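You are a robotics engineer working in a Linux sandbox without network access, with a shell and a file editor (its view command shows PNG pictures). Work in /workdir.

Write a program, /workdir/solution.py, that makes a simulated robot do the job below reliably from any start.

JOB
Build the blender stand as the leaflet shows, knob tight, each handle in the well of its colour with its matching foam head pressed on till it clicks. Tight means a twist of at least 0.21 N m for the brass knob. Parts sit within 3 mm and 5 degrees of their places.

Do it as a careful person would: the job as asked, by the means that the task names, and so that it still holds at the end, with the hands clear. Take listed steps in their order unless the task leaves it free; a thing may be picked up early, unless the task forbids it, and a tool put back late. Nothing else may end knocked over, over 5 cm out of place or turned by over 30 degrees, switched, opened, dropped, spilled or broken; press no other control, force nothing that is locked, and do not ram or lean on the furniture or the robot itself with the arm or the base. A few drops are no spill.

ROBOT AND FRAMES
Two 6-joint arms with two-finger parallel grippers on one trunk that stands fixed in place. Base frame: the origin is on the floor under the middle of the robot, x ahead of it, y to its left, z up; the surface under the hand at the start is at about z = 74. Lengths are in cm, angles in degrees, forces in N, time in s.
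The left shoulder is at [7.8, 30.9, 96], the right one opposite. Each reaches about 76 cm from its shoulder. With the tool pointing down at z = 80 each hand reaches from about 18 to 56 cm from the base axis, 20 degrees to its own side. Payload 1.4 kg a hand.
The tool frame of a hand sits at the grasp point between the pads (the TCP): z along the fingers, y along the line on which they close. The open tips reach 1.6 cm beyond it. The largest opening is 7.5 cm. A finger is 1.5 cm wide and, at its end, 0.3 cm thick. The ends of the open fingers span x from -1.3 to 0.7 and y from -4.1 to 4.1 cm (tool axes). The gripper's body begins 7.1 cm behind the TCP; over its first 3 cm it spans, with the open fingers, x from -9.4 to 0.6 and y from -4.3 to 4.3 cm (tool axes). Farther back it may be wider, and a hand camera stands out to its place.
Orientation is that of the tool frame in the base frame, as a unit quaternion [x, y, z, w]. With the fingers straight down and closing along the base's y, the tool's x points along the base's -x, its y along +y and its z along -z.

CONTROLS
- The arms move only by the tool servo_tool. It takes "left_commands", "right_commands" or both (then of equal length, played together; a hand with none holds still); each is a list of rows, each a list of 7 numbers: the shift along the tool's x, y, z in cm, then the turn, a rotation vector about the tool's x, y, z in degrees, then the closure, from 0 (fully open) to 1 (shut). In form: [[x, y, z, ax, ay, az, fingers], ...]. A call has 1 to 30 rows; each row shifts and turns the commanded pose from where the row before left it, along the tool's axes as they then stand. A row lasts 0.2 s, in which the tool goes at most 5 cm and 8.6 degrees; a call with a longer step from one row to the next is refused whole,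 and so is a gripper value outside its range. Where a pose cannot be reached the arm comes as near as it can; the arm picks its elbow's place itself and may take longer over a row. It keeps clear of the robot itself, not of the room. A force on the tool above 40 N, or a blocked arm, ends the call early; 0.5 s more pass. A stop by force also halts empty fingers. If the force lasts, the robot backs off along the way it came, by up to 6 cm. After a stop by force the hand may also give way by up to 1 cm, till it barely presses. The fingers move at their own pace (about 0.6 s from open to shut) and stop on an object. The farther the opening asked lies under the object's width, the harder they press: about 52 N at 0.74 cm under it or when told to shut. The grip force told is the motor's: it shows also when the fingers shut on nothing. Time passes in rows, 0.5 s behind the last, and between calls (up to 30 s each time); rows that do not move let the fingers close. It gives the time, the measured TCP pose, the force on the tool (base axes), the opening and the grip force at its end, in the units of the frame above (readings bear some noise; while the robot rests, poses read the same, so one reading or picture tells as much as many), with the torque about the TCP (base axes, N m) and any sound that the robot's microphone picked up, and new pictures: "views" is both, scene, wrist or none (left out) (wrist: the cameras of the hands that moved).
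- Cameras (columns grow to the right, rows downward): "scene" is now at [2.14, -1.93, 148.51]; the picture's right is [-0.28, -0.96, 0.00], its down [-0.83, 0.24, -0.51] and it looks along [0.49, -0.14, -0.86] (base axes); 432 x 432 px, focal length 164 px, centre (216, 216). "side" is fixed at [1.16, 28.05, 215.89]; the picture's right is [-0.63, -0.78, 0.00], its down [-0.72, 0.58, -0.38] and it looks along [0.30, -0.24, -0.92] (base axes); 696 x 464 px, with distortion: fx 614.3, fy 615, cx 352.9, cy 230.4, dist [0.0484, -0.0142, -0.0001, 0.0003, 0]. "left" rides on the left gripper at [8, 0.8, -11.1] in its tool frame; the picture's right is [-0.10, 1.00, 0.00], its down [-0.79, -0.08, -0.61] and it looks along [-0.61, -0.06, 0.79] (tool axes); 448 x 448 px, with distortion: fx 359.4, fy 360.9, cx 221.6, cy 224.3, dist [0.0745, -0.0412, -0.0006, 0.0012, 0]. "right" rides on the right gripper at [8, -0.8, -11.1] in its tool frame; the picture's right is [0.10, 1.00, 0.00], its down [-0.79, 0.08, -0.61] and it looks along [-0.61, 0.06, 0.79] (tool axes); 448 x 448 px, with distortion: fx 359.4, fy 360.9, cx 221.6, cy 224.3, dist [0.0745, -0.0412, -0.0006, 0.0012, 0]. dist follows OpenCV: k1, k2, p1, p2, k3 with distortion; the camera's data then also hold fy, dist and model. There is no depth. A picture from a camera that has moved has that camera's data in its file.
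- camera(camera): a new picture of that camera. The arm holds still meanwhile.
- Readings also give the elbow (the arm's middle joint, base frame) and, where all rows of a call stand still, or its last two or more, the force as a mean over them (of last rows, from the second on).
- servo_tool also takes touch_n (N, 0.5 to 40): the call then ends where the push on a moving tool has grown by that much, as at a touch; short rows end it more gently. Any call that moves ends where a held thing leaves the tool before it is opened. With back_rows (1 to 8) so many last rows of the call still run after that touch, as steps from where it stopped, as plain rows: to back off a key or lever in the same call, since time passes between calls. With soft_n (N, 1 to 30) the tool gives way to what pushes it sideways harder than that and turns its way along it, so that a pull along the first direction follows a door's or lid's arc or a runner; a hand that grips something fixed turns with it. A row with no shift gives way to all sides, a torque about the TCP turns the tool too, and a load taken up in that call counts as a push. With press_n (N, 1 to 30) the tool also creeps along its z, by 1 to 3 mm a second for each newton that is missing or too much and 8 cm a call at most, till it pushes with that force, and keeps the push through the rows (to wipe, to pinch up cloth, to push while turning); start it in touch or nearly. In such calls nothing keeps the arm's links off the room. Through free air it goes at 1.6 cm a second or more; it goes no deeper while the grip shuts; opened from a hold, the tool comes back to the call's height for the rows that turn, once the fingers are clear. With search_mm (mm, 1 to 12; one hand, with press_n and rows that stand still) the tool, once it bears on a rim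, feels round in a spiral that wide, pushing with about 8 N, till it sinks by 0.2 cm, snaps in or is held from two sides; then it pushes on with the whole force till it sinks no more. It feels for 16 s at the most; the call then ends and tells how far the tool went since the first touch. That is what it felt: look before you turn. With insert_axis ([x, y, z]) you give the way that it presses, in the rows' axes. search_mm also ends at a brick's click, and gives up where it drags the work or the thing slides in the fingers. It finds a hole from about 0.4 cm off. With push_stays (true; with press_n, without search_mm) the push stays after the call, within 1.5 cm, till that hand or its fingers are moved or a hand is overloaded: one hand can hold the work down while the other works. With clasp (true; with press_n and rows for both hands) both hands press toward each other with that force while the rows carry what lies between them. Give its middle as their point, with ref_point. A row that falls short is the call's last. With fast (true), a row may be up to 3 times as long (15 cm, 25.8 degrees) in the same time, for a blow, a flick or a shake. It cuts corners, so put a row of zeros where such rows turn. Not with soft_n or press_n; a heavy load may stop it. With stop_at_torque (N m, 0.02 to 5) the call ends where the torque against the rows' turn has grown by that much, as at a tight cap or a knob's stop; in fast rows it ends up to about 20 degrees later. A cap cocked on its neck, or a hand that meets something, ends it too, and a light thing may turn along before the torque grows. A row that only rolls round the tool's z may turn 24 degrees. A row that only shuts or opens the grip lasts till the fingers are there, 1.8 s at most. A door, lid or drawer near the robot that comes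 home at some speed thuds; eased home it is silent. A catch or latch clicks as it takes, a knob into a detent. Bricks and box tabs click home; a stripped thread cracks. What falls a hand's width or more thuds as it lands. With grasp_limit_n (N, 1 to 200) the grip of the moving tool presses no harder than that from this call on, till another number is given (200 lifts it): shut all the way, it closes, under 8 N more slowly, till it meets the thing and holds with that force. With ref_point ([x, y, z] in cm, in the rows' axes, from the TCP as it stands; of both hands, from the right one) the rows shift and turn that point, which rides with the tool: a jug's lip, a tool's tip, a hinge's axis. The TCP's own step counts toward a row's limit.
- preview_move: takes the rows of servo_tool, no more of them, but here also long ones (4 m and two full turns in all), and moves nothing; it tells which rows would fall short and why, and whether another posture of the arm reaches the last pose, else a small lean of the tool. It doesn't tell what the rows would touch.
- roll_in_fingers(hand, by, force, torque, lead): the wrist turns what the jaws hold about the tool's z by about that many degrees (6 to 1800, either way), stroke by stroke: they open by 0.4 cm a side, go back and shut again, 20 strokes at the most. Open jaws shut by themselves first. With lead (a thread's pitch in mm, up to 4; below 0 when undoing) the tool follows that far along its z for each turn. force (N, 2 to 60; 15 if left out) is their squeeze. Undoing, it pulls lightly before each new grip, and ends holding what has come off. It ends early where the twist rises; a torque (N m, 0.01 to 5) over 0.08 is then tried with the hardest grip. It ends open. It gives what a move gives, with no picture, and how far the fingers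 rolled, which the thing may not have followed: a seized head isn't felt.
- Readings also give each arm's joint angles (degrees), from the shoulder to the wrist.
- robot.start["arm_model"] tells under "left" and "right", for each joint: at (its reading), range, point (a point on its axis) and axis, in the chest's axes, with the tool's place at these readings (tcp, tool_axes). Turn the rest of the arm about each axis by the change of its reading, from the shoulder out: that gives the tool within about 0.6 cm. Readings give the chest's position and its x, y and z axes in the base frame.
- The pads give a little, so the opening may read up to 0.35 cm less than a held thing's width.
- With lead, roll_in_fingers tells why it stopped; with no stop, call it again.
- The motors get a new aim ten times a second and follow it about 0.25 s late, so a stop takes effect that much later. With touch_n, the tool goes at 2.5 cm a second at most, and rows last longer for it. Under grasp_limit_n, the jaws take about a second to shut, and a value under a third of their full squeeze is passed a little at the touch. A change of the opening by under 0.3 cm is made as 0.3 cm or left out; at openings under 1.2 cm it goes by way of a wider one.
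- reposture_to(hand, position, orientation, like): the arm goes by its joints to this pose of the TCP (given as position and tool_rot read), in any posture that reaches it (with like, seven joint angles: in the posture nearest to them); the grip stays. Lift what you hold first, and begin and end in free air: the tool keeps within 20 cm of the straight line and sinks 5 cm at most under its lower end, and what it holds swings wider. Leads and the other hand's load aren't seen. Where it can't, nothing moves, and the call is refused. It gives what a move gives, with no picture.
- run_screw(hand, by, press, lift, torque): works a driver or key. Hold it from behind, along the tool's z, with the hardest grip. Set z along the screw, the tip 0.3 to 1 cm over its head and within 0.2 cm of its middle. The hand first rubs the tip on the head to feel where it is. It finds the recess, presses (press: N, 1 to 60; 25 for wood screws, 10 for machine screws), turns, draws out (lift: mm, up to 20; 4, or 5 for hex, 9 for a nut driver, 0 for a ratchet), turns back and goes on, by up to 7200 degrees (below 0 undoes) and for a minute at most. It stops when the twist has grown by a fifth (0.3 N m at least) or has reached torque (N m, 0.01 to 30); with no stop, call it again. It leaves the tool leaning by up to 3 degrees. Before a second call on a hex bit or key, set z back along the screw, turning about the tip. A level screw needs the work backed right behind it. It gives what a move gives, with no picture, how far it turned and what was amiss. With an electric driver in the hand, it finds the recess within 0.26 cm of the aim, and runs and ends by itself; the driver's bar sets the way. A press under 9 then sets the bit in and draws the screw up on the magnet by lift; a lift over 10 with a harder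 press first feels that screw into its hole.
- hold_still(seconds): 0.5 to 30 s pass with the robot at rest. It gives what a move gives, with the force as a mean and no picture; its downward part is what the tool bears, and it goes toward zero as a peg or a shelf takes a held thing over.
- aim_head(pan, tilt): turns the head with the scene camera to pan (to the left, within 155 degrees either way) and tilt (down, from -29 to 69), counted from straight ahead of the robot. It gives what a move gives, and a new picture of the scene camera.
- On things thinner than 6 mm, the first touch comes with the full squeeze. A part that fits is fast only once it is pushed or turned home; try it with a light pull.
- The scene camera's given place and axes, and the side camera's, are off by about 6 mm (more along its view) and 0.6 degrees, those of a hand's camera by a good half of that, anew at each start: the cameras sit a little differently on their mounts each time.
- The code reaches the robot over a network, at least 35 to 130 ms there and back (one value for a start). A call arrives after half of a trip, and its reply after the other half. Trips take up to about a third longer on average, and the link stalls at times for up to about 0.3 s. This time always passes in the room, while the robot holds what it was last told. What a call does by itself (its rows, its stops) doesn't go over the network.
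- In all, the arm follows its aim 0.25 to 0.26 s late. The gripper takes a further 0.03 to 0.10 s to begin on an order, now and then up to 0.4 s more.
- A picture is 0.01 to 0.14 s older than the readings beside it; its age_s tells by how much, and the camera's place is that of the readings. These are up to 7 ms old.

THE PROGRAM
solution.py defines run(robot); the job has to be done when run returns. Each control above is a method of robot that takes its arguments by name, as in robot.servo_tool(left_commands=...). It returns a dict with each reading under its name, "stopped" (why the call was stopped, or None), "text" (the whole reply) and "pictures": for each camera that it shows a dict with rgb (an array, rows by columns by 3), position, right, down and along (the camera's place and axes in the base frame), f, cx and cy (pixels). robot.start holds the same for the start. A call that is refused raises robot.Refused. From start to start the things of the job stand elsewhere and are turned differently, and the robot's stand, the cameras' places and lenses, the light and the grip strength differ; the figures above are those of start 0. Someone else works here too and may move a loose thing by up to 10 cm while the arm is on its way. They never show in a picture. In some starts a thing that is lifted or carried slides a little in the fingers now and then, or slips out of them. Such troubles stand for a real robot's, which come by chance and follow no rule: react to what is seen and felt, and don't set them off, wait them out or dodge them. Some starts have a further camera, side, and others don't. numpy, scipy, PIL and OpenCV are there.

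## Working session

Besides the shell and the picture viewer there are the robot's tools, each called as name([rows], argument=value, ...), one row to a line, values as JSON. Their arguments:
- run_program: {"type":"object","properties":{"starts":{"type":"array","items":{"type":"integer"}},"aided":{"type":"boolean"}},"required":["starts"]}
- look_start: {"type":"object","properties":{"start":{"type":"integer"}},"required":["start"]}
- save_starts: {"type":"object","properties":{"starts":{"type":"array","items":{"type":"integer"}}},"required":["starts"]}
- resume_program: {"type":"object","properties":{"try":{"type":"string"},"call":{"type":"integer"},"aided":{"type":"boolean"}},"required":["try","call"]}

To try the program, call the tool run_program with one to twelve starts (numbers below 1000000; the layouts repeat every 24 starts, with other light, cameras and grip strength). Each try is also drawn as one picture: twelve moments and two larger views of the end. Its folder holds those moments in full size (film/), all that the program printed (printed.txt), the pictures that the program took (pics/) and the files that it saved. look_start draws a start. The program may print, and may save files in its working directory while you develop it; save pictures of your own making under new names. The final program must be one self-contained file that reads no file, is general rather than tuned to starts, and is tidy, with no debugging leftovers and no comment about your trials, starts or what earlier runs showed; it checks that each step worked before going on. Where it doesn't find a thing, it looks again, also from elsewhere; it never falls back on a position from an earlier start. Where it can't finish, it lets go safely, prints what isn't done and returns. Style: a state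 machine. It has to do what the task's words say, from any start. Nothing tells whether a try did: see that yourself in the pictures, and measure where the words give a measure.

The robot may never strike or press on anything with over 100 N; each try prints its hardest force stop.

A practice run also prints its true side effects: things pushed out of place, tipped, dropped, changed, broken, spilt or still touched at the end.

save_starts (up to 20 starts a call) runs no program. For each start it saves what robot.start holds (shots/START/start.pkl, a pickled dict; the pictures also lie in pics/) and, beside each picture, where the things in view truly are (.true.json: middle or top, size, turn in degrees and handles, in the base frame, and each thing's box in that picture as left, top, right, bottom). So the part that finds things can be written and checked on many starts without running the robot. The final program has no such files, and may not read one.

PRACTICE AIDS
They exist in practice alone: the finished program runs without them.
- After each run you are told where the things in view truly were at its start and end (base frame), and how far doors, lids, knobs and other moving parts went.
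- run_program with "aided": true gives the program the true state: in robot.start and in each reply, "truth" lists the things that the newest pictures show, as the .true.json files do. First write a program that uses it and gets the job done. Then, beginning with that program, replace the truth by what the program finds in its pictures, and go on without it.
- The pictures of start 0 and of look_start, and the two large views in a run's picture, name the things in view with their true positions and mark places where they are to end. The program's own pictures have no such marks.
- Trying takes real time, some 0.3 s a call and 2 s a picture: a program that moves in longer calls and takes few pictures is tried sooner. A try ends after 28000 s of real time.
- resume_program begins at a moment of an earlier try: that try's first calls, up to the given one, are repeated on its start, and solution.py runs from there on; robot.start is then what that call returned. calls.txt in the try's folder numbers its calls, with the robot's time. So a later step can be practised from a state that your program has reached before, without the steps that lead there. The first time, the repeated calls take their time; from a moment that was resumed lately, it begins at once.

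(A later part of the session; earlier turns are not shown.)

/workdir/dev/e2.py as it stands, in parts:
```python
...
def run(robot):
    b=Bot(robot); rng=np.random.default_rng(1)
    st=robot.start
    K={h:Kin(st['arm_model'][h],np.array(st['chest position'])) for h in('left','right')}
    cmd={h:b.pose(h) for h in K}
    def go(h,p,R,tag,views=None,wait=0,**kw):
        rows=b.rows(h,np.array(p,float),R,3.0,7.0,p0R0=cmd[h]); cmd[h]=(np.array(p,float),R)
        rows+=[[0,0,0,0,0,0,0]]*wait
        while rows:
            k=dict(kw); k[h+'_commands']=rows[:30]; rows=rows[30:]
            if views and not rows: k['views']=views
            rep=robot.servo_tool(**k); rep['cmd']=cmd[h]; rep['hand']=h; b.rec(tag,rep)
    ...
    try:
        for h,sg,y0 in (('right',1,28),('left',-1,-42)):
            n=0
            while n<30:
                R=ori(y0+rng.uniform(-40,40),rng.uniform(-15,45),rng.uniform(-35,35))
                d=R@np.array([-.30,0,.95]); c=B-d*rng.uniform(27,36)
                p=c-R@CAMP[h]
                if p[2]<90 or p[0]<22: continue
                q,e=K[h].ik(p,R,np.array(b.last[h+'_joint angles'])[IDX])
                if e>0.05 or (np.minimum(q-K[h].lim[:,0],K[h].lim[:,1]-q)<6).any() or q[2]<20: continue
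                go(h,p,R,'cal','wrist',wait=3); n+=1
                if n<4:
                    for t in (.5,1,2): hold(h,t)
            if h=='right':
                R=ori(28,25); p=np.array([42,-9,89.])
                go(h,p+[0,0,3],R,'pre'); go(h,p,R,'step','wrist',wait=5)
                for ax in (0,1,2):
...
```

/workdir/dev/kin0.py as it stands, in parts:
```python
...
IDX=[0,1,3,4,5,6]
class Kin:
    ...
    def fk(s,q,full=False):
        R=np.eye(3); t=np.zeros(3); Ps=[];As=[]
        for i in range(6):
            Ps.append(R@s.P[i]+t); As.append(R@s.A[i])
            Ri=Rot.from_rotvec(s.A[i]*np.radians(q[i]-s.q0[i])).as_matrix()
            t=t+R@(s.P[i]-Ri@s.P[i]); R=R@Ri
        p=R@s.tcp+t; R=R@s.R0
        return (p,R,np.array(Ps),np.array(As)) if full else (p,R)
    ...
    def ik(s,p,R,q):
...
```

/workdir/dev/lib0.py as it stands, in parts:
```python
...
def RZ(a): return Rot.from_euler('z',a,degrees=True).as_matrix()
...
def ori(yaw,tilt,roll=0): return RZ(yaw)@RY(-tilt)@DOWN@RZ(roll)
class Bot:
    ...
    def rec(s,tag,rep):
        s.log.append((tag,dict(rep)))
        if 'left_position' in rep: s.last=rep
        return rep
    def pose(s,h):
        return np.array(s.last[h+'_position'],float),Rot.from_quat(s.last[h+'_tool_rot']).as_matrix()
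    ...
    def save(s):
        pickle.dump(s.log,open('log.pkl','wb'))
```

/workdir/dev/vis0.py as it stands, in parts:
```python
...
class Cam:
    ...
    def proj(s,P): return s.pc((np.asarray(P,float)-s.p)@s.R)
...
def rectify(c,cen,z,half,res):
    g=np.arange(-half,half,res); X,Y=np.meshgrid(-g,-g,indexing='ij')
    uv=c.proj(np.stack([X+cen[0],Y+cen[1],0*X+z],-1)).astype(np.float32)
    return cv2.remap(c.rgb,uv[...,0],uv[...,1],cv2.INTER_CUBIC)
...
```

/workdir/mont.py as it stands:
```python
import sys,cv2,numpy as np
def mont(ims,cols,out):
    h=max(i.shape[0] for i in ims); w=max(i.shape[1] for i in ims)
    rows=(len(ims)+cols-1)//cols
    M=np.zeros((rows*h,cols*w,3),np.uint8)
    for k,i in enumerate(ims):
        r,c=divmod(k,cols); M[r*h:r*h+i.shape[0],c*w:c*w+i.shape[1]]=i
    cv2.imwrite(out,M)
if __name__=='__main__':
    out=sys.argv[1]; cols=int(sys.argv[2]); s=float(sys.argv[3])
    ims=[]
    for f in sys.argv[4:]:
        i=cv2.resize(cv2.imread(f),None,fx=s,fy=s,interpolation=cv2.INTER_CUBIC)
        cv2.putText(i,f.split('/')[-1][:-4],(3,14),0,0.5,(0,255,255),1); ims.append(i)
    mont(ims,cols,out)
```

View /workdir/v/a.png

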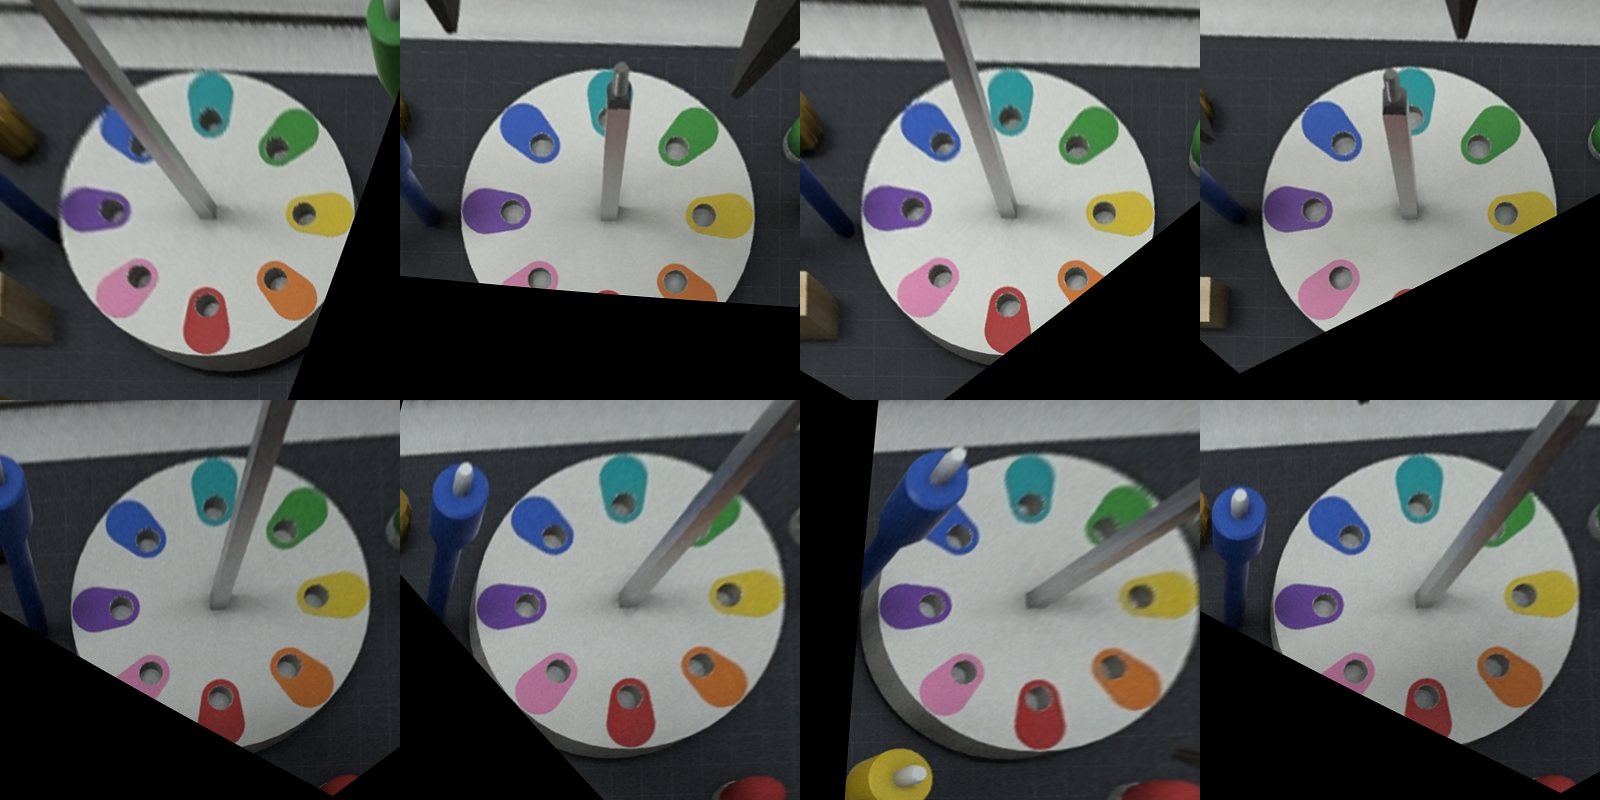

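```bash
cd /workdir; cat >> dev/vis0.py <<'E'
def sample(img,uv):
    uv=uv.astype(np.float32)
    return cv2.remap(img,uv[...,0],uv[...,1],cv2.INTER_CUBIC,borderMode=cv2.BORDER_REPLICATE)
def petal_pts(g,k,n=(7,9,2)):
    r1,R1,r2,R2=g
    al=np.arcsin((r2-r1)/(R2-R1))
    a=np.linspace(np.pi/2+al,3*np.pi/2-al,n[0]); b=np.linspace(-np.pi/2-al,np.pi/2+al,n[1])
    N=np.r_[np.c_[np.cos(a),np.sin(a)],np.c_[np.cos(b),np.sin(b)]]
    P=np.r_[[R1,0]+r1*N[:n[0]],[R2,0]+r2*N[n[0]:]]
    for i,j in((0,-1),(n[0]-1,n[0])):
        A,B=P[i if i>=0 else n[0]+n[1]-1],P[j if j>=0 else n[0]+n[1]-1]
        for t in np.arange(1,n[2]+1)/(n[2]+1): P=np.r_[P,[A+(B-A)*t]]; N=np.r_[N,[N[i]]]
    c,s=np.cos(k*np.pi/4),np.sin(k*np.pi/4); M=np.array([[c,s],[-s,c]])
    return np.c_[P@M,np.zeros(len(P))],np.c_[N@M,np.zeros(len(P))]
def circ(cen,r,n):
    a=np.arange(n)*2*np.pi/n; N=np.c_[np.cos(a),np.sin(a),0*a]; return np.array(cen)+r*N,N
def normals(c,P,N):
    uv=c.proj(P); T=np.c_[-N[:,1],N[:,0],0*N[:,0]]
    t=c.proj(P+0.01*T)-uv; n=np.c_[t[:,1],-t[:,0]]; n/=np.linalg.norm(n,axis=1)[:,None]
    n*=np.sign(((c.proj(P+0.01*N)-uv)*n).sum(1))[:,None]; return uv,n
def edges(img,uv,n,span):
    s=np.arange(-span-2,span+2.01,.5); pr=sample(img,uv[:,None]+n[:,None]*s[None,:,None])
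    d=(pr[:,3:]+pr[:,2:-1]-pr[:,1:-2]-pr[:,:-3]); sm=s[:-3]+.75
    m=np.linalg.norm(d,axis=2)*np.exp(-.5*(sm/span/1.5)**2); i=np.clip(m[:,1:-1].argmax(1)+1,1,m.shape[1]-2); r=np.arange(len(uv))
    m=np.linalg.norm(d,axis=2); a,b,cc=m[r,i-1],m[r,i],m[r,i+1]
    off=sm[i]+.5*np.clip(.5*(a-cc)/np.minimum(a-2*b+cc,-1e-6),-1,1)
    return off,b
E
cat > dev/cal1.py <<'E'
import sys,pickle; sys.path.insert(0,'dev')
from lib0 import *; from vis0 import *; from mont import mont
import copy
L=pickle.load(open(sys.argv[1]+'/log.pkl','rb'))
C=[(t,r) for t,r in L if r.get('pictures') and 'hand' in r]
HUE=[90,113,134,165,0,12,25,62] # teal blue purple pink red orange yellow green
G=np.array([1.15,6.2,1.5,7.9,9.5,6.2,.72])
def model(G):
    Ps,Ns,ids=[],[],[]
    for k in range(8):
        P,N=petal_pts(G[:4],k); Ps.append(P);Ns.append(N); ids+= [k]*len(P)
        P,N=circ([G[5]*np.cos(k*np.pi/4),G[5]*np.sin(k*np.pi/4),0],G[6],10); Ps.append(P);Ns.append(N); ids+=[10+k]*10
    P,N=circ([0,0,0],G[4],64); Ps.append(P);Ns.append(N); ids+=[20]*64
    return np.vstack(Ps),np.vstack(Ns),np.array(ids)
def moved(c,x):
    c=copy.copy(c); Rr=Rot.from_rotvec(x[3:]).as_matrix(); c.p=Rr@c.p+x[:3]; c.R=Rr@c.R; return c
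def fitview(c,G):
    img=c.rgb.astype(np.float32); hsv=cv2.cvtColor(c.rgb,cv2.COLOR_RGB2HSV).astype(int)
    # coarse: petal centroids
    obj=[];im=[]
    for k in range(8):
        dh=np.abs((hsv[...,0]-HUE[k]+90)%180-90)
        m=((dh<(5 if k in(4,5,6) else 9))&(hsv[...,1]>(60 if k==3 else 100))&(hsv[...,2]>80)).astype(np.uint8)
        n,lab,st,cen=cv2.connectedComponentsWithStats(m)
        X=np.array([7.6*np.cos(k*np.pi/4),7.6*np.sin(k*np.pi/4),0]); uv=c.proj(X)
        cand=[(np.linalg.norm(cen[i]-uv),i) for i in range(1,n) if st[i,4]>150]
        if cand and min(cand)[0]<40: obj.append(X); im.append(cen[min(cand)[1]])
    obj=np.array(obj); im=np.array(im)
    x=least_squares(lambda x:np.r_[(moved(c,x).proj(obj)-im).ravel()/3,x[:3]/1.5,x[3:]/.04],np.zeros(6),loss='cauchy').x
    c=moved(c,x); P,N,ids=model(G)
    for span in (6,4,2.5,2):
        uv,n=normals(c,P,N); off,st=edges(img,uv,n,span)
        ok=(st>40)&(uv>4).all(1)&(uv<443).all(1); tg=uv+n*off[:,None]
        if span>3: ok&=(ids<10)|(ids==20)
        x=least_squares(lambda x:((moved(c,x).proj(P[ok])-tg[ok])*n[ok]).sum(1),np.zeros(6),loss='cauchy',f_scale=span/5).x
        c=moved(c,x)
    res=((c.proj(P)-tg)*n).sum(1)
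    return c,ok&(np.abs(res)<1.2),tg,n,res
cams=[]
for t,r in C:
    c=Cam(r['pictures'][r['hand']]); c.p=c.p-[46.5,-6.8,76.3]; cams.append(c)
for it in range(3):
    F=[fitview(c,G) for c in cams]
    def rs(g):
        g=np.r_[g[:5],6.2,g[5]]; P,N,ids=model(g)
        return np.concatenate([((c.proj(P[ok])-tg[ok])*n[ok]).sum(1) for c,ok,tg,n,_ in F])
    g=least_squares(rs,np.r_[G[:5],G[6]],loss='cauchy',f_scale=.4).x; G=np.r_[g[:5],6.2,g[5]]; print(G.round(3))
P,N,ids=model(G)
print([ (int(ok.sum()),round(float(res[ok].std()),2)) for c,ok,tg,n,res in F])
pickle.dump([(t,{k:v for k,v in r.items() if k!='pictures'},Cam(r['pictures'][r['hand']]),f[0]) for (t,r),f in zip(C,F)],open(sys.argv[1]+'/pnp.pkl','wb'))
ims=[rectify(F[i][0],(0,0),0,10.5,0.03)[...,::-1].copy() for i in (3,31)]
for im in ims:
    for p in P: cv2.circle(im,(int((10.5-p[1])/.03*16),int((10.5-p[0])/.03*16)),16,(0,0,0),-1,cv2.LINE_AA,4)
mont(ims,2,'v/a.png')
E
python3 dev/cal1.py runs/004_start0
```

```text
[1.2  6.2  1.5  7.93 9.5  6.2  0.75]
[1.2  6.2  1.5  7.93 9.5  6.2  0.75]
[1.2  6.2  1.5  7.94 9.5  6.2  0.75]
[(249, 0.26), (212, 0.3), (253, 0.25), (190, 0.26), (250, 0.27), (250, 0.26), (201, 0.27), (237, 0.27), (253, 0.3), (240, 0.25), (187, 0.28), (259, 0.27), (236, 0.25), (222, 0.25), (201, 0.31), (219, 0.29), (196, 0.31), (251, 0.23), (194, 0.28), (250, 0.27), (252, 0.27), (213, 0.27), (211, 0.31), (222, 0.28), (242, 0.3), (209, 0.32), (235, 0.22), (236, 0.25), (199, 0.26), (217, 0.29), (195, 0.26), (198, 0.28), (197, 0.27), (200, 0.28), (199, 0.26), (194, 0.25), (198, 0.27), (203, 0.26), (207, 0.26), (208, 0.27), (213, 0.27), (206, 0.27), (200, 0.25), (192, 0.27), (196, 0.27), (193, 0.26), (191, 0.29), (189, 0.28), (192, 0.25), (191, 0.24), (190, 0.28), (197, 0.25), (201, 0.27), (201, 0.27),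 (194, 0.27), (252, 0.26), (267, 0.26), (243, 0.26), (240, 0.28), (217, 0.25), (246, 0.27), (231, 0.29), (260, 0.32), (266, 0.29), (237, 0.3), (250, 0.3), (233, 0.27), (261, 0.26), (239, 0.27), (252, 0.26), (232, 0.29), (238, 0.27), (226, 0.29), (269, 0.28), (249, 0.3), (256, 0.27), (264, 0.26), (259, 0.29), (239, 0.24), (267, 0.26), (253, 0.29), (263, 0.29), (246, 0.27), (254, 0.25), (253, 0.25)]
```

View /workdir/v/a.png

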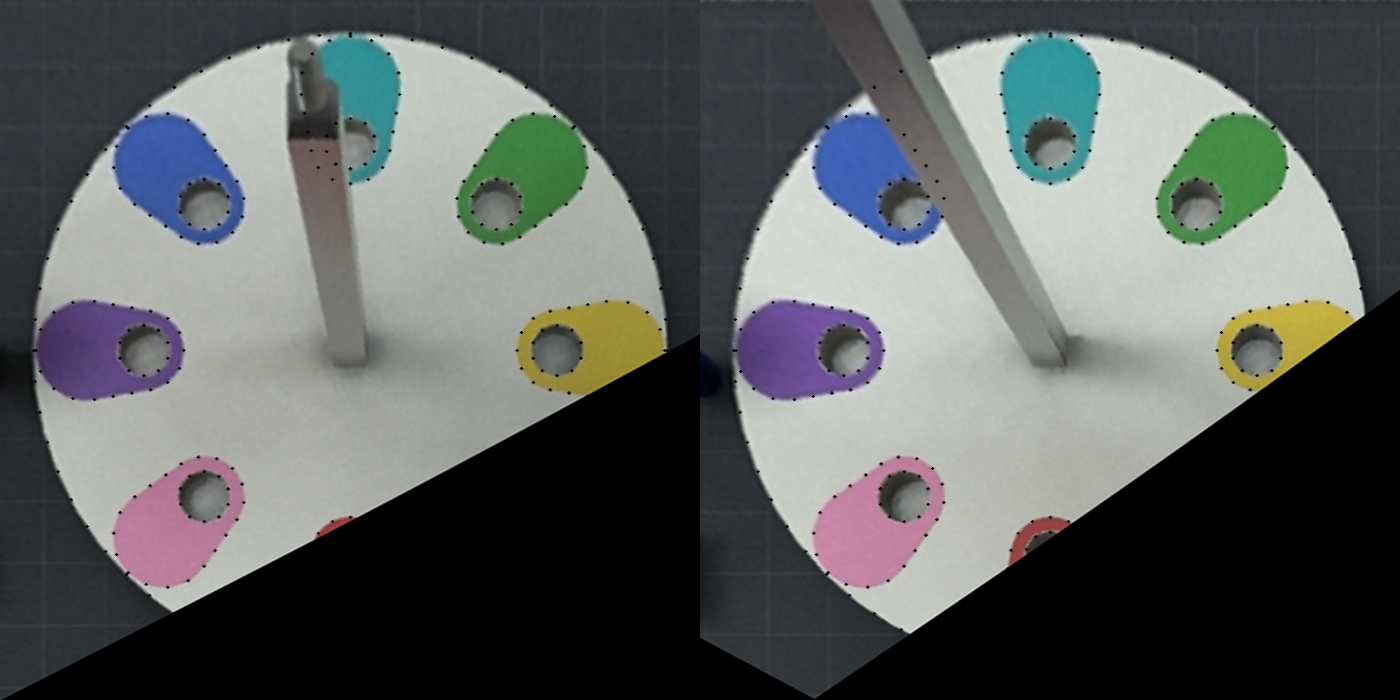

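```bash
cd /workdir; cat > dev/cal2.py <<'E'
import sys,pickle; sys.path.insert(0,'dev')
from lib0 import *; from vis0 import *; from kin0 import *
D=pickle.load(open(sys.argv[1]+'/pnp.pkl','rb'))
st=pickle.load(open(sys.argv[1]+'/log.pkl','rb'))[0][1]
K={h:Kin(st['arm_model'][h],np.array(st['chest position'])) for h in('left','right')}
H=['right','left']
MOUNT={}
for h in H:
    c=Cam(st['pictures'][h]); p,R=K[h].fk(K[h].q0); MOUNT[h]=(R.T@(c.p-p),R.T@c.R); print(h,MOUNT[h][0],MOUNT[h][1].T.round(4).tolist())
def grav(k,q):
    p,R,P,A=k.fk(q,True)
    # link masses at rough centres
    cs=[(P[1]+P[2])/2,(P[2]+P[3])/2,P[3],P[4],P[5]+R[:,2]*3]; ms=[1.5,1.0,.4,.4,.9]; first=[1,2,3,4,5]
    tau=np.zeros(6)
    for c,m,f in zip(cs,ms,first):
        for j in range(f+1): tau[j]+=A[j]@np.cross((c-P[j])/100,[0,0,-9.81*m])
    return tau
rows=[]
for t,r,c0,c in D:
    h=r['hand']; q=np.array(r[h+'_joint angles'])[IDX]
    p,R=K[h].fk(q); 
    # refine q from the camera's read pose
    Rt=c0.R@MOUNT[h][1].T; q,_=K[h].ik(c0.p-Rt@MOUNT[h][0],Rt,q)
    qc,_=K[h].ik(*r['cmd'],q)
    rows.append((t,h,q,grav(K[h],q),qc-q,c))
def resid(x,mode,rows):
    out=[]
    for t,h,q,tau,lag,c in rows:
        y=x[4:].reshape(2,-1)[H.index(h)]
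        dq=y[:6].copy()
        if 'g' in mode: dq+=y[12:18]*tau
        if 'b' in mode: dq+=y[18:24]*np.tanh(lag/.1)
        if 's' in mode: dq+=y[24:30]*np.tanh(tau/.05)
        p,R=K[h].fk(q+dq); cp=p+R@(MOUNT[h][0]+y[6:9]); cR=R@Rot.from_rotvec(np.radians(y[9:12])).as_matrix()@MOUNT[h][1]
        Rb=RZ(x[3]); out.append(np.r_[Rb@c.p+x[:3]-cp,np.degrees(Rot.from_matrix(Rb@c.R@cR.T).as_rotvec())])
    return np.array(out)
if __name__=='__main__':
  x0=np.r_[46.5,-6.8,76.3,0,np.zeros(60)]
  cal=[r for r in rows if r[0]=='cal']
  print('raw',resid(x0,'',cal)[:30].mean(0),resid(x0,'',cal)[:30].std(0),resid(x0,'',cal)[30:].mean(0),resid(x0,'',cal)[30:].std(0))
  sig=np.r_[5,5,.3,10,np.tile(np.r_[[3]*6,[.25]*3,[.3]*3,[1]*6,[1]*6,[1]*6],2)]
  for mode in ('','g','gb','gbs'):
    x=least_squares(lambda x:np.r_[(resid(x,mode,cal)/[.05,.05,.05,.15,.15,.15]).ravel(),(x-x0)/sig],x0).x
    r=resid(x,mode,cal); print(mode,'rms',r[:30].std(0),r[30:].std(0),'base',x[:4]); print(x[4:].reshape(2,5,6))
  stp=[r for r in rows if r[0].startswith('step')]
  for a,b in zip(stp,resid(x,mode,stp)): print(a[0],b,a[4])
E
python3 dev/cal2.py runs/004_start0
```

```text
right [  8.01  -0.79 -11.07] [[0.0971, 0.9953, -0.0013], [-0.7865, 0.076, -0.6129], [-0.6099, 0.0606, 0.7902]]
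left [  8.04   0.83 -11.18] [[-0.0977, 0.9952, -0.0009], [-0.7867, -0.0778, -0.6125], [-0.6096, -0.0591, 0.7905]]
raw [ 0.38  0.45 -0.2  -0.88 -0.99  0.5 ] [0.05 0.13 0.14 0.13 0.12 0.19] [ 0.44  0.4  -0.08  2.13 -0.93 -1.16] [0.2  0.11 0.21 0.12 0.19 0.32]
 rms [0.04 0.06 0.05 0.11 0.12 0.16] [0.04 0.05 0.05 0.07 0.08 0.12] base [46.12 -6.66 76.36  0.37]
[[[ 0.97  0.03  0.39 -0.9   1.37 -0.26]
  [-0.22  0.11 -0.04 -0.14  0.1  -0.03]
  [-0.    0.   -0.    0.   -0.    0.  ]
  [ 0.    0.   -0.   -0.    0.    0.  ]
  [ 0.    0.    0.   -0.    0.    0.  ]]

 [[ 0.31 -0.01  0.59 -0.2   1.71 -1.38]
  [ 0.15  0.05 -0.25 -0.08  0.44  0.  ]
  [ 0.    0.    0.    0.    0.    0.  ]
  [ 0.    0.    0.    0.    0.    0.  ]
  [ 0.    0.    0.    0.    0.    0.  ]]]
g rms [0.04 0.06 0.04 0.09 0.12 0.16] [0.04 0.05 0.04 0.06 0.08 0.12] base [46.17 -6.67 76.27  0.36]
[[[ 0.94  0.16 -1.24 -0.98  1.35 -0.28]
  [-0.21  0.1   0.03 -0.13  0.09 -0.03]
  [-0.   -0.    0.27  0.08 -0.06  0.  ]
  [ 0.    0.    0.    0.   -0.    0.  ]
  [ 0.    0.    0.    0.    0.   -0.  ]]

 [[ 0.27  0.4  -0.2  -0.21  1.69 -1.42]
  [ 0.15  0.05 -0.21 -0.08  0.34  0.  ]
  [-0.   -0.03  0.13 -0.04  0.57 -0.  ]
  [ 0.    0.    0.    0.    0.    0.  ]
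  [ 0.    0.    0.    0.    0.    0.  ]]]
gb rms [0.04 0.06 0.04 0.08 0.11 0.15] [0.04 0.05 0.04 0.05 0.06 0.1 ] base [46.16 -6.67 76.3   0.36]
[[[ 0.94  0.1  -1.79 -0.92  1.35 -0.29]
  [-0.19  0.1   0.01 -0.13  0.12 -0.03]
  [-0.    0.    0.34  0.08 -0.13  0.  ]
  [-0.04 -0.01 -0.04 -0.01 -0.   -0.05]
  [ 0.   -0.    0.    0.    0.    0.  ]]

 [[ 0.27  0.34 -0.05 -0.17  1.71 -1.41]
  [ 0.15  0.05 -0.23 -0.08  0.36  0.  ]
  [-0.   -0.02  0.09 -0.04  0.27  0.  ]
  [-0.03 -0.01  0.01 -0.01 -0.06 -0.05]
  [ 0.    0.    0.    0.    0.    0.  ]]]
gbs rms [0.04 0.06 0.04 0.08 0.11 0.15] [0.04 0.05 0.04 0.04 0.06 0.1 ] base [46.16 -6.67 76.31  0.36]
[[[ 0.94  0.09 -1.64 -0.83  1.35 -0.29]
  [-0.19  0.1   0.01 -0.13  0.12 -0.03]
  [ 0.    0.    0.35  0.09 -0.17  0.  ]
  [-0.04 -0.01 -0.04 -0.01 -0.   -0.05]
  [ 0.    0.01 -0.18 -0.09  0.01  0.  ]]

 [[ 0.27  0.31 -0.1  -0.15  1.7  -1.41]
  [ 0.14  0.05 -0.23 -0.07  0.34  0.  ]
  [-0.   -0.02  0.1  -0.03  0.05 -0.  ]
  [-0.03 -0.01  0.01 -0.01 -0.06 -0.05]
  [ 0.    0.03 -0.01 -0.02  0.06  0.  ]]]
step [-0.04 -0.03  0.02 -0.03  0.02  0.16] [ 0.07  0.06  0.57 -0.99  0.26 -0.4 ]
step0+0.1 [-0.05 -0.08 -0.01  0.02  0.01  0.14] [-0.02  0.11  0.35 -0.92  0.22 -0.47]
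step0+0.1 [-0.03 -0.04  0.02 -0.03  0.05  0.2 ] [-0.04  0.09  0.19 -0.83  0.18 -0.48]
step0+0.1 [-0.03  0.    0.03 -0.01  0.01  0.19] [-0.05  0.12 -0.02 -0.76  0.15 -0.45]
step0+0.1 [-0.04 -0.    0.02  0.01 -0.    0.22] [-0.    0.12 -0.04 -0.68  0.15 -0.41]
step0-0.1 [-0.06 -0.02  0.   -0.01  0.02  0.22] [ 0.05 -0.06  0.22 -0.74  0.18 -0.35]
step0-0.1 [-0.03 -0.05  0.   -0.02  0.04  0.14] [ 0.05 -0.21  0.43 -0.8   0.2  -0.29]
step0-0.1 [ 0.01 -0.04 -0.04 -0.05  0.08  0.1 ] [ 0.09 -0.25  0.18 -0.69  0.25 -0.2 ]
step0-0.1 [ 0.01 -0.09 -0.03 -0.07  0.1   0.06] [ 0.08 -0.35  0.14 -0.63  0.25 -0.18]
step0-0.1 [ 0.   -0.07 -0.03 -0.08  0.11  0.05] [ 0.17 -0.52  0.37 -0.69  0.29 -0.09]
step0-0.1 [ 0.03 -0.11 -0.03 -0.07  0.12 -0.01] [ 0.16 -0.31  0.12 -0.66  0.31 -0.05]
step0+0.2 [ 0.03 -0.09 -0.02 -0.02  0.01  0.03] [ 0.05 -0.01 -0.14 -0.56  0.24 -0.17]
step0+0.2 [ 0.02 -0.05  0.03  0.04 -0.03  0.2 ] [ 0.04  0.18 -0.25 -0.34  0.19 -0.32]
step1+0.1 [ 0.01 -0.09  0.01  0.03 -0.05  0.01] [ 0.04  0.2  -0.14 -0.33  0.23 -0.16]
step1+0.1 [ 0.03 -0.1   0.02  0.03 -0.   -0.03] [ 0.12  0.21 -0.24 -0.3   0.28 -0.05]
step1+0.1 [ 0.04 -0.09  0.01  0.06 -0.05 -0.1 ] [ 0.22  0.34 -0.35 -0.21  0.36  0.07]
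step1+0.1 [ 0.06 -0.09  0.03  0.03 -0.03 -0.12] [ 0.2   0.44 -0.47 -0.2   0.39  0.15]
step1-0.1 [ 0.05 -0.07  0.03  0.02 -0.05 -0.07] [ 0.11  0.32 -0.33 -0.23  0.34  0.04]
step1-0.1 [-0.02 -0.04  0.    0.    0.01  0.12] [ 0.14  0.09  0.04 -0.3   0.29 -0.04]
step1-0.1 [-0.06  0.01 -0.01 -0.01 -0.01  0.2 ] [ 0.11 -0.01  0.17 -0.34  0.24 -0.15]
step1-0.1 [-0.04  0.    0.03 -0.02  0.    0.22] [ 0.03 -0.12  0.26 -0.33  0.19 -0.28]
step1-0.1 [-0.04 -0.   -0.01 -0.05 -0.    0.21] [ 0.05 -0.17  0.17 -0.36  0.15 -0.36]
step1-0.1 [-0.06  0.    0.01 -0.07  0.07  0.24] [ 0.04 -0.31  0.27 -0.41  0.12 -0.39]
step1+0.2 [ 0.02 -0.05  0.03 -0.02 -0.01  0.1 ] [ 0.12 -0.08 -0.06 -0.34  0.2  -0.19]
step1+0.2 [ 0.05 -0.12 -0.02  0.05 -0.04 -0.09] [ 0.11  0.12 -0.14 -0.3   0.29  0.03]
```

```bash
cd /workdir; cat > dev/e3.py <<'E'
CAMP={'left':np.array([8,.8,-11.1]),'right':np.array([8,-.8,-11.1])}
def run(robot):
    b=Bot(robot); rng=np.random.default_rng(1)
    st=robot.start
    cmd={h:b.pose(h) for h in ('left','right')}
    def go(h,p,R,tag,views=None,wait=3,g=0,**kw):
        b.g[h]=g
        rows=b.rows(h,np.array(p,float),R,3.0,7.0,p0R0=cmd[h]); cmd[h]=(np.array(p,float),R)
        rows+=[[0,0,0,0,0,0,g]]*wait
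        while rows:
            k=dict(kw); k[h+'_commands']=rows[:30]; rows=rows[30:]
            if views and not rows: k['views']=views
            rep=robot.servo_tool(**k); rep['cmd']=cmd[h]; rep['hand']=h; b.rec(tag,rep)
        q,Q=b.pose(h)
        print(tag,h,'err',q-p,'F',rep[h+'_wrist_force'],rep[h+'_finger_gap'],rep['stopped'])
    def look(h,X,yaw,tilt,dist,tag,row=-.35):
        R=ori(yaw,tilt); d=R@np.array([row,0,1]); d/=np.linalg.norm(d)
        p=np.array(X)-d*dist-R@CAMP[h]
        go(h,p+[0,0,0],R,tag,'wrist')
    try:
        h='right'
        go(h,[38,-14,95],ori(25,40),'up')
        go(h,[41,-9,88],ori(28,50),'post','wrist')
        go(h,[42,-9,88],ori(45,60),'post','wrist')
        go(h,[41,-9,92],ori(20,30),'post','wrist')
        go(h,[40,-20,92],ori(10,30),'up')
        go(h,[44,-22,85],ori(20,55),'handle','wrist')
        go(h,[42,-28,88],ori(0,30),'up')
        go(h,[50,-33,81],ori(0,15),'disc','wrist')
        go(h,[46,-33,79.5],ori(0,35),'disc','wrist')
        go(h,[51,-33,84],ori(0,-5),'disc','wrist')
        go(h,[32,-22,88],ori(30,20),'up')
        go(h,[31,-17,77.5],ori(45,38),'head','wrist')
        go(h,[31,-17,78],ori(45,5),'head','wrist')
        go(h,[30,-30,98],ori(30,20),'up')
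        for g in (0,.33,.66,1): go(h,[35,-45,100],ori(-20,60),'finger','wrist',g=g,wait=5)
        go(h,[30,-42,100],ori(0,10),'park')
        h='left'
        go(h,[45,20,100],ori(-20,20),'up')
        go(h,[55,12,88],ori(-25,10),'spacer','wrist')
        go(h,[54,10,88],ori(-25,5),'knob','wrist')
        go(h,[55,25,95],ori(-25,20),'up')
        go(h,[60,31,85],ori(-60,20),'up')
        go(h,[61,26,78],ori(-75,25),'sleeve','wrist')
        go(h,[60,31,92],ori(-60,20),'up')
        go(h,[45,35,100],ori(-20,20),'up')
        for g in (0,.33,.66,1): go(h,[35,45,100],ori(-20,70),'finger','wrist',g=g,wait=5)
        go(h,[30,42,100],ori(0,10),'park')
    finally:
        b.save()
E
cat dev/lib0.py dev/kin0.py dev/e3.py > solution.py
```

```text
(no output)
```

run_program(starts=[0])

```text
start 0: the program ran to its end; ended at 74 s after 32 calls; force stops 0; side effects: none; picture: runs/005_start0/film.png
truly, at the start (base frame, cm): thick spacer middle [58.0, 12.4, 76.5], turned -167.0 degrees; holed disc middle [53.6, -33.3, 76.0], turned -173.0 degrees; slim sleeve middle [62.0, 22.0, 75.1], turned 93.0 degrees; red blender handle middle [44.9, 9.5, 79.0], turned -31.0 degrees; orange blender handle middle [46.1, 16.8, 79.0], turned 43.0 degrees; yellow blender handle middle [33.4, 6.9, 79.0], turned -60.0 degrees; green blender handle middle [47.5, -20.9, 79.0], turned -90.0 degrees; teal blender handle middle [37.1, 24.4, 79.0], turned -38.0 degrees; blue blender handle middle [46.3, 5.0, 79.0], turned 1.0 degrees; purple blender handle middle [27.2, 16.8, 79.0], turned 7.0 degrees; pink blender handle middle [54.8, 21.2, 79.0], turned 71.0 degrees; brass knob middle [53.0, 8.0, 75.8], turned -90.0 degrees; red foam head middle [33.3, -14.9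, 75.9], turned 134.0 degrees; orange foam head middle [25.4, -32.4, 75.9], turned 82.0 degrees; yellow foam head middle [24.1, 11.0, 75.6], turned 77.0 degrees; green foam head middle [52.0, -20.6, 75.9], turned -126.0 degrees
truly, at the end (base frame, cm): thick spacer middle [58.0, 12.4, 76.5], turned -167.0 degrees; holed disc middle [53.6, -33.3, 76.0], turned -173.0 degrees; slim sleeve middle [62.0, 22.0, 75.1], turned 93.0 degrees; red blender handle middle [44.9, 9.5, 79.0], turned -31.0 degrees; orange blender handle middle [46.1, 16.8, 79.0], turned 43.0 degrees; yellow blender handle middle [33.4, 6.9, 79.0], turned -60.0 degrees; green blender handle middle [47.5, -20.9, 79.0], turned -90.0 degrees; teal blender handle middle [37.1, 24.4, 79.0], turned -38.0 degrees; blue blender handle middle [46.3, 5.0, 79.0], turned 1.0 degrees; purple blender handle middle [27.2, 16.8, 79.0], turned 7.0 degrees; pink blender handle middle [54.8, 21.2, 79.0], turned 71.0 degrees; brass knob middle [53.0, 8.0, 75.8], turned -90.0 degrees; red foam head middle [33.3, -14.9, 75.9], turned 134.0 degrees; orange foam head middle [25.4, -32.4, 75.9], turned 82.0 degrees; yellow foam head middle [24.1, 11.0, 75.6], turned 77.0 degrees; green foam head middle [52.0, -20.6, 75.9], turned -126.0 degrees
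up right err [-0.1  -0.02 -0.1 ] F [3.8, 0.8, 2.0] 7.51 None
post right err [-0.04  0.01  0.09] F [0.6, -0.5, 3.9] 7.51 None
post right err [-0.01 -0.07 -0.02] F [1.3, 2.2, 1.4] 7.51 None
post right err [0.12 0.02 0.06] F [-4.8, -4.0, 0.2] 7.51 None
up right err [-0.1  -0.1  -0.23] F [4.8, 2.5, 0.3] 7.51 None
handle right err [-0.09  0.   -0.06] F [0.1, 0.6, 4.7] 7.51 None
up right err [-0.06  0.03  0.14] F [-5.7, -0.4, -0.7] 7.51 None
disc right err [ 0.03 -0.1   0.04] F [-7.9, 1.4, 0.3] 7.51 None
disc right err [-0.18 -0.14 -0.14] F [5.3, 0.8, -2.3] 7.51 None
disc right err [-0.02 -0.15  0.05] F [-12.0, 0.1, -0.6] 7.51 None
up right err [-0.21 -0.12 -0.18] F [2.7, 0.4, -1.0] 7.51 None
head right err [-0.11 -0.28 -0.07] F [1.5, 0.5, 0.2] 7.51 None
head right err [ 0.09 -0.01  0.05] F [-3.6, -2.7, 1.9] 7.51 None
up right err [-0.08 -0.06 -0.15] F [-1.3, 2.1, -2.8] 7.51 None
finger right err [-0.08  0.07 -0.01] F [-0.7, 0.7, 1.1] 7.51 None
finger right err [-0.1   0.01 -0.01] F [1.2, 1.1, 0.4] 5.0 None
finger right err [-0.04  0.07  0.  ] F [0.7, -0.7, 0.6] 2.59 None
finger right err [-0.09  0.   -0.01] F [0.8, 0.0, 2.1] 0.0 None
park right err [0.19 0.03 0.01] F [-4.5, 1.4, -3.1] 7.51 None
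up left err [-0.23  0.15 -0.11] F [-7.2, 1.3, -3.5] 7.51 None
spacer left err [-0.64  0.59  1.45] F [-2.1, 0.0, 1.1] 7.51 None
knob left err [-0.25  2.54  1.42] F [-2.3, 1.1, 1.5] 7.51 None
up left err [-1.43  3.06  0.33] F [8.4, -0.2, 1.3] 7.51 None
up left err [-0.26  2.55  1.08] F [2.8, 0.2, 1.9] 7.51 None
sleeve left err [0.04 2.13 1.25] F [-13.6, -0.3, 0.7] 7.51 None
up left err [-0.92  2.66  0.95] F [2.1, 0.7, 0.8] 7.51 None
up left err [-1.83  2.81 -1.02] F [3.1, 1.3, 1.3] 7.51 None
finger left err [-1.77  2.9  -2.19] F [-0.3, -5.0, -1.3] 7.51 None
finger left err [-1.74  2.91 -2.16] F [0.3, -4.5, -1.3] 5.0 None
finger left err [-1.73  2.91 -2.2 ] F [0.3, -1.3, 0.4] 2.59 None
finger left err [-1.69  2.91 -2.15] F [0.0, 5.6, 0.0] 0.0 None
park left err [-1.42  2.83 -2.3 ] F [-3.2, -2.2, -2.4] 7.48 None
```

```bash
cd /workdir; cat > dev/meas1.py <<'E'
import sys; sys.argv=['','runs/004_start0']; sys.path.insert(0,'dev')
from cal2 import *
from mont import mont
x0=np.r_[46.5,-6.8,76.3,0,np.zeros(60)]
cal=[r for r in rows if r[0]=='cal']
sig=np.r_[5,5,.3,10,np.tile(np.r_[[3]*6,[.25]*3,[.3]*3,[1]*6,[1]*6,[1]*6],2)]
import os
if not os.path.exists('runs/004_start0/x.npy'):
    np.save('runs/004_start0/x.npy',least_squares(lambda x:np.r_[(resid(x,'g',cal)/[.05,.05,.05,.15,.15,.15]).ravel(),(x-x0)/sig],x0).x)
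x=np.load('runs/004_start0/x.npy')
def true_cam(r):
    h=r['hand']; c=Cam(r['pictures'][h]); q=np.array(r[h+'_joint angles'])[IDX]
    Rt=c.R@MOUNT[h][1].T; q,_=K[h].ik(c.p-Rt@MOUNT[h][0],Rt,q)
    y=x[4:].reshape(2,-1)[H.index(h)]
    p,R=K[h].fk(q+y[:6]+y[12:18]*grav(K[h],q)); c.p=p+R@(MOUNT[h][0]+y[6:9]); c.R=R@Rot.from_rotvec(np.radians(y[9:12])).as_matrix()@MOUNT[h][1]
    c.tool=(p,R); return c
def elev(c,xy,z0,z1,half,res=.015,grid=.5):
    d=np.array(xy)-c.p[:2]; d/=np.linalg.norm(d); u=np.array([d[1],-d[0]])
    Z,U=np.meshgrid(np.arange(z1,z0,-res),np.arange(-half,half,res),indexing='ij')
    uv=c.proj(np.stack([xy[0]+U*u[0],xy[1]+U*u[1],Z],-1)).astype(np.float32)
    im=cv2.remap(c.rgb,uv[...,0],uv[...,1],cv2.INTER_CUBIC)[...,::-1].copy()
    im=(255*(im/255.)**.7).astype(np.uint8)
    for z in np.arange(np.ceil(z0),z1,grid):
        y=int((z1-z)/res); cv2.line(im,(0,y),(12,y),(0,255,255),1); cv2.putText(im,'%.1f'%z,(14,y+4),0,.35,(0,255,255),1)
        for uu in np.arange(-np.floor(half),half,grid): cv2.circle(im,(int((uu+half)/res),y),1,(0,0,255),-1)
    return im
L=pickle.load(open('runs/005_start0/log.pkl','rb'))
P=[(t,true_cam(r)) for t,r in L if 'hand' in r and r.get('pictures')]
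if __name__=='__main__':
    print([(i,t,c.p) for i,(t,c) in enumerate(P)])
    ims=[elev(P[i][1],x[:2],75.5,88.5,2.2,.0125) for i in (0,1)]+[elev(P[3][1],(47.5,-20.9),74,84.5,2.2,.0101)]
    mont(ims,3,'v/a.png')
    mont([cv2.resize(c.rgb[::-1,::-1,::-1][120:],None,fx=1.4,fy=1.4,interpolation=cv2.INTER_CUBIC) for t,c in P if t in('disc','head','spacer','knob','sleeve')],3,'v/b.png')
E
python3 dev/meas1.py
```

```text
right [  8.01  -0.79 -11.07] [[0.0971, 0.9953, -0.0013], [-0.7865, 0.076, -0.6129], [-0.6099, 0.0606, 0.7902]]
left [  8.04   0.83 -11.18] [[-0.0977, 0.9952, -0.0009], [-0.7867, -0.0778, -0.6125], [-0.6096, -0.0591, 0.7905]]
[(0, 'post', array([ 29.35, -15.74,  89.22])), (1, 'post', array([ 32.85, -18.68,  86.8 ])), (2, 'post', array([ 29.79, -13.77,  97.33])), (3, 'handle', array([ 31.57, -26.93,  84.99])), (4, 'disc', array([ 39.73, -33.25,  89.39])), (5, 'disc', array([ 33.39, -33.43,  84.03])), (6, 'disc', array([ 44.28, -33.49,  95.39])), (7, 'head', array([ 22.57, -26.58,  81.57])), (8, 'head', array([ 25.69, -23.53,  88.22])), (9, 'finger', array([ 22.09, -41.03,  98.58])), (10, 'finger', array([ 22.07, -41.07,  98.59])), (11, 'finger', array([ 22.13, -41.07,  98.59])), (12, 'finger', array([ 22.09, -41.07,  98.59])), (13, 'spacer', array([45.34, 18.02, 98.65])), (14, 'knob', array([44.94, 17.87, 98.86])), (15, 'sleeve', array([58.13, 40.43, 85.57])), (16, 'finger', array([20.94, 53.19, 92.49])), (17, 'finger', array([20.97, 53.21, 92.52])), (18, 'finger', array([20.99, 53.22, 92.49])), (19, 'finger', array([21.08, 53.26, 92.48]))]
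```

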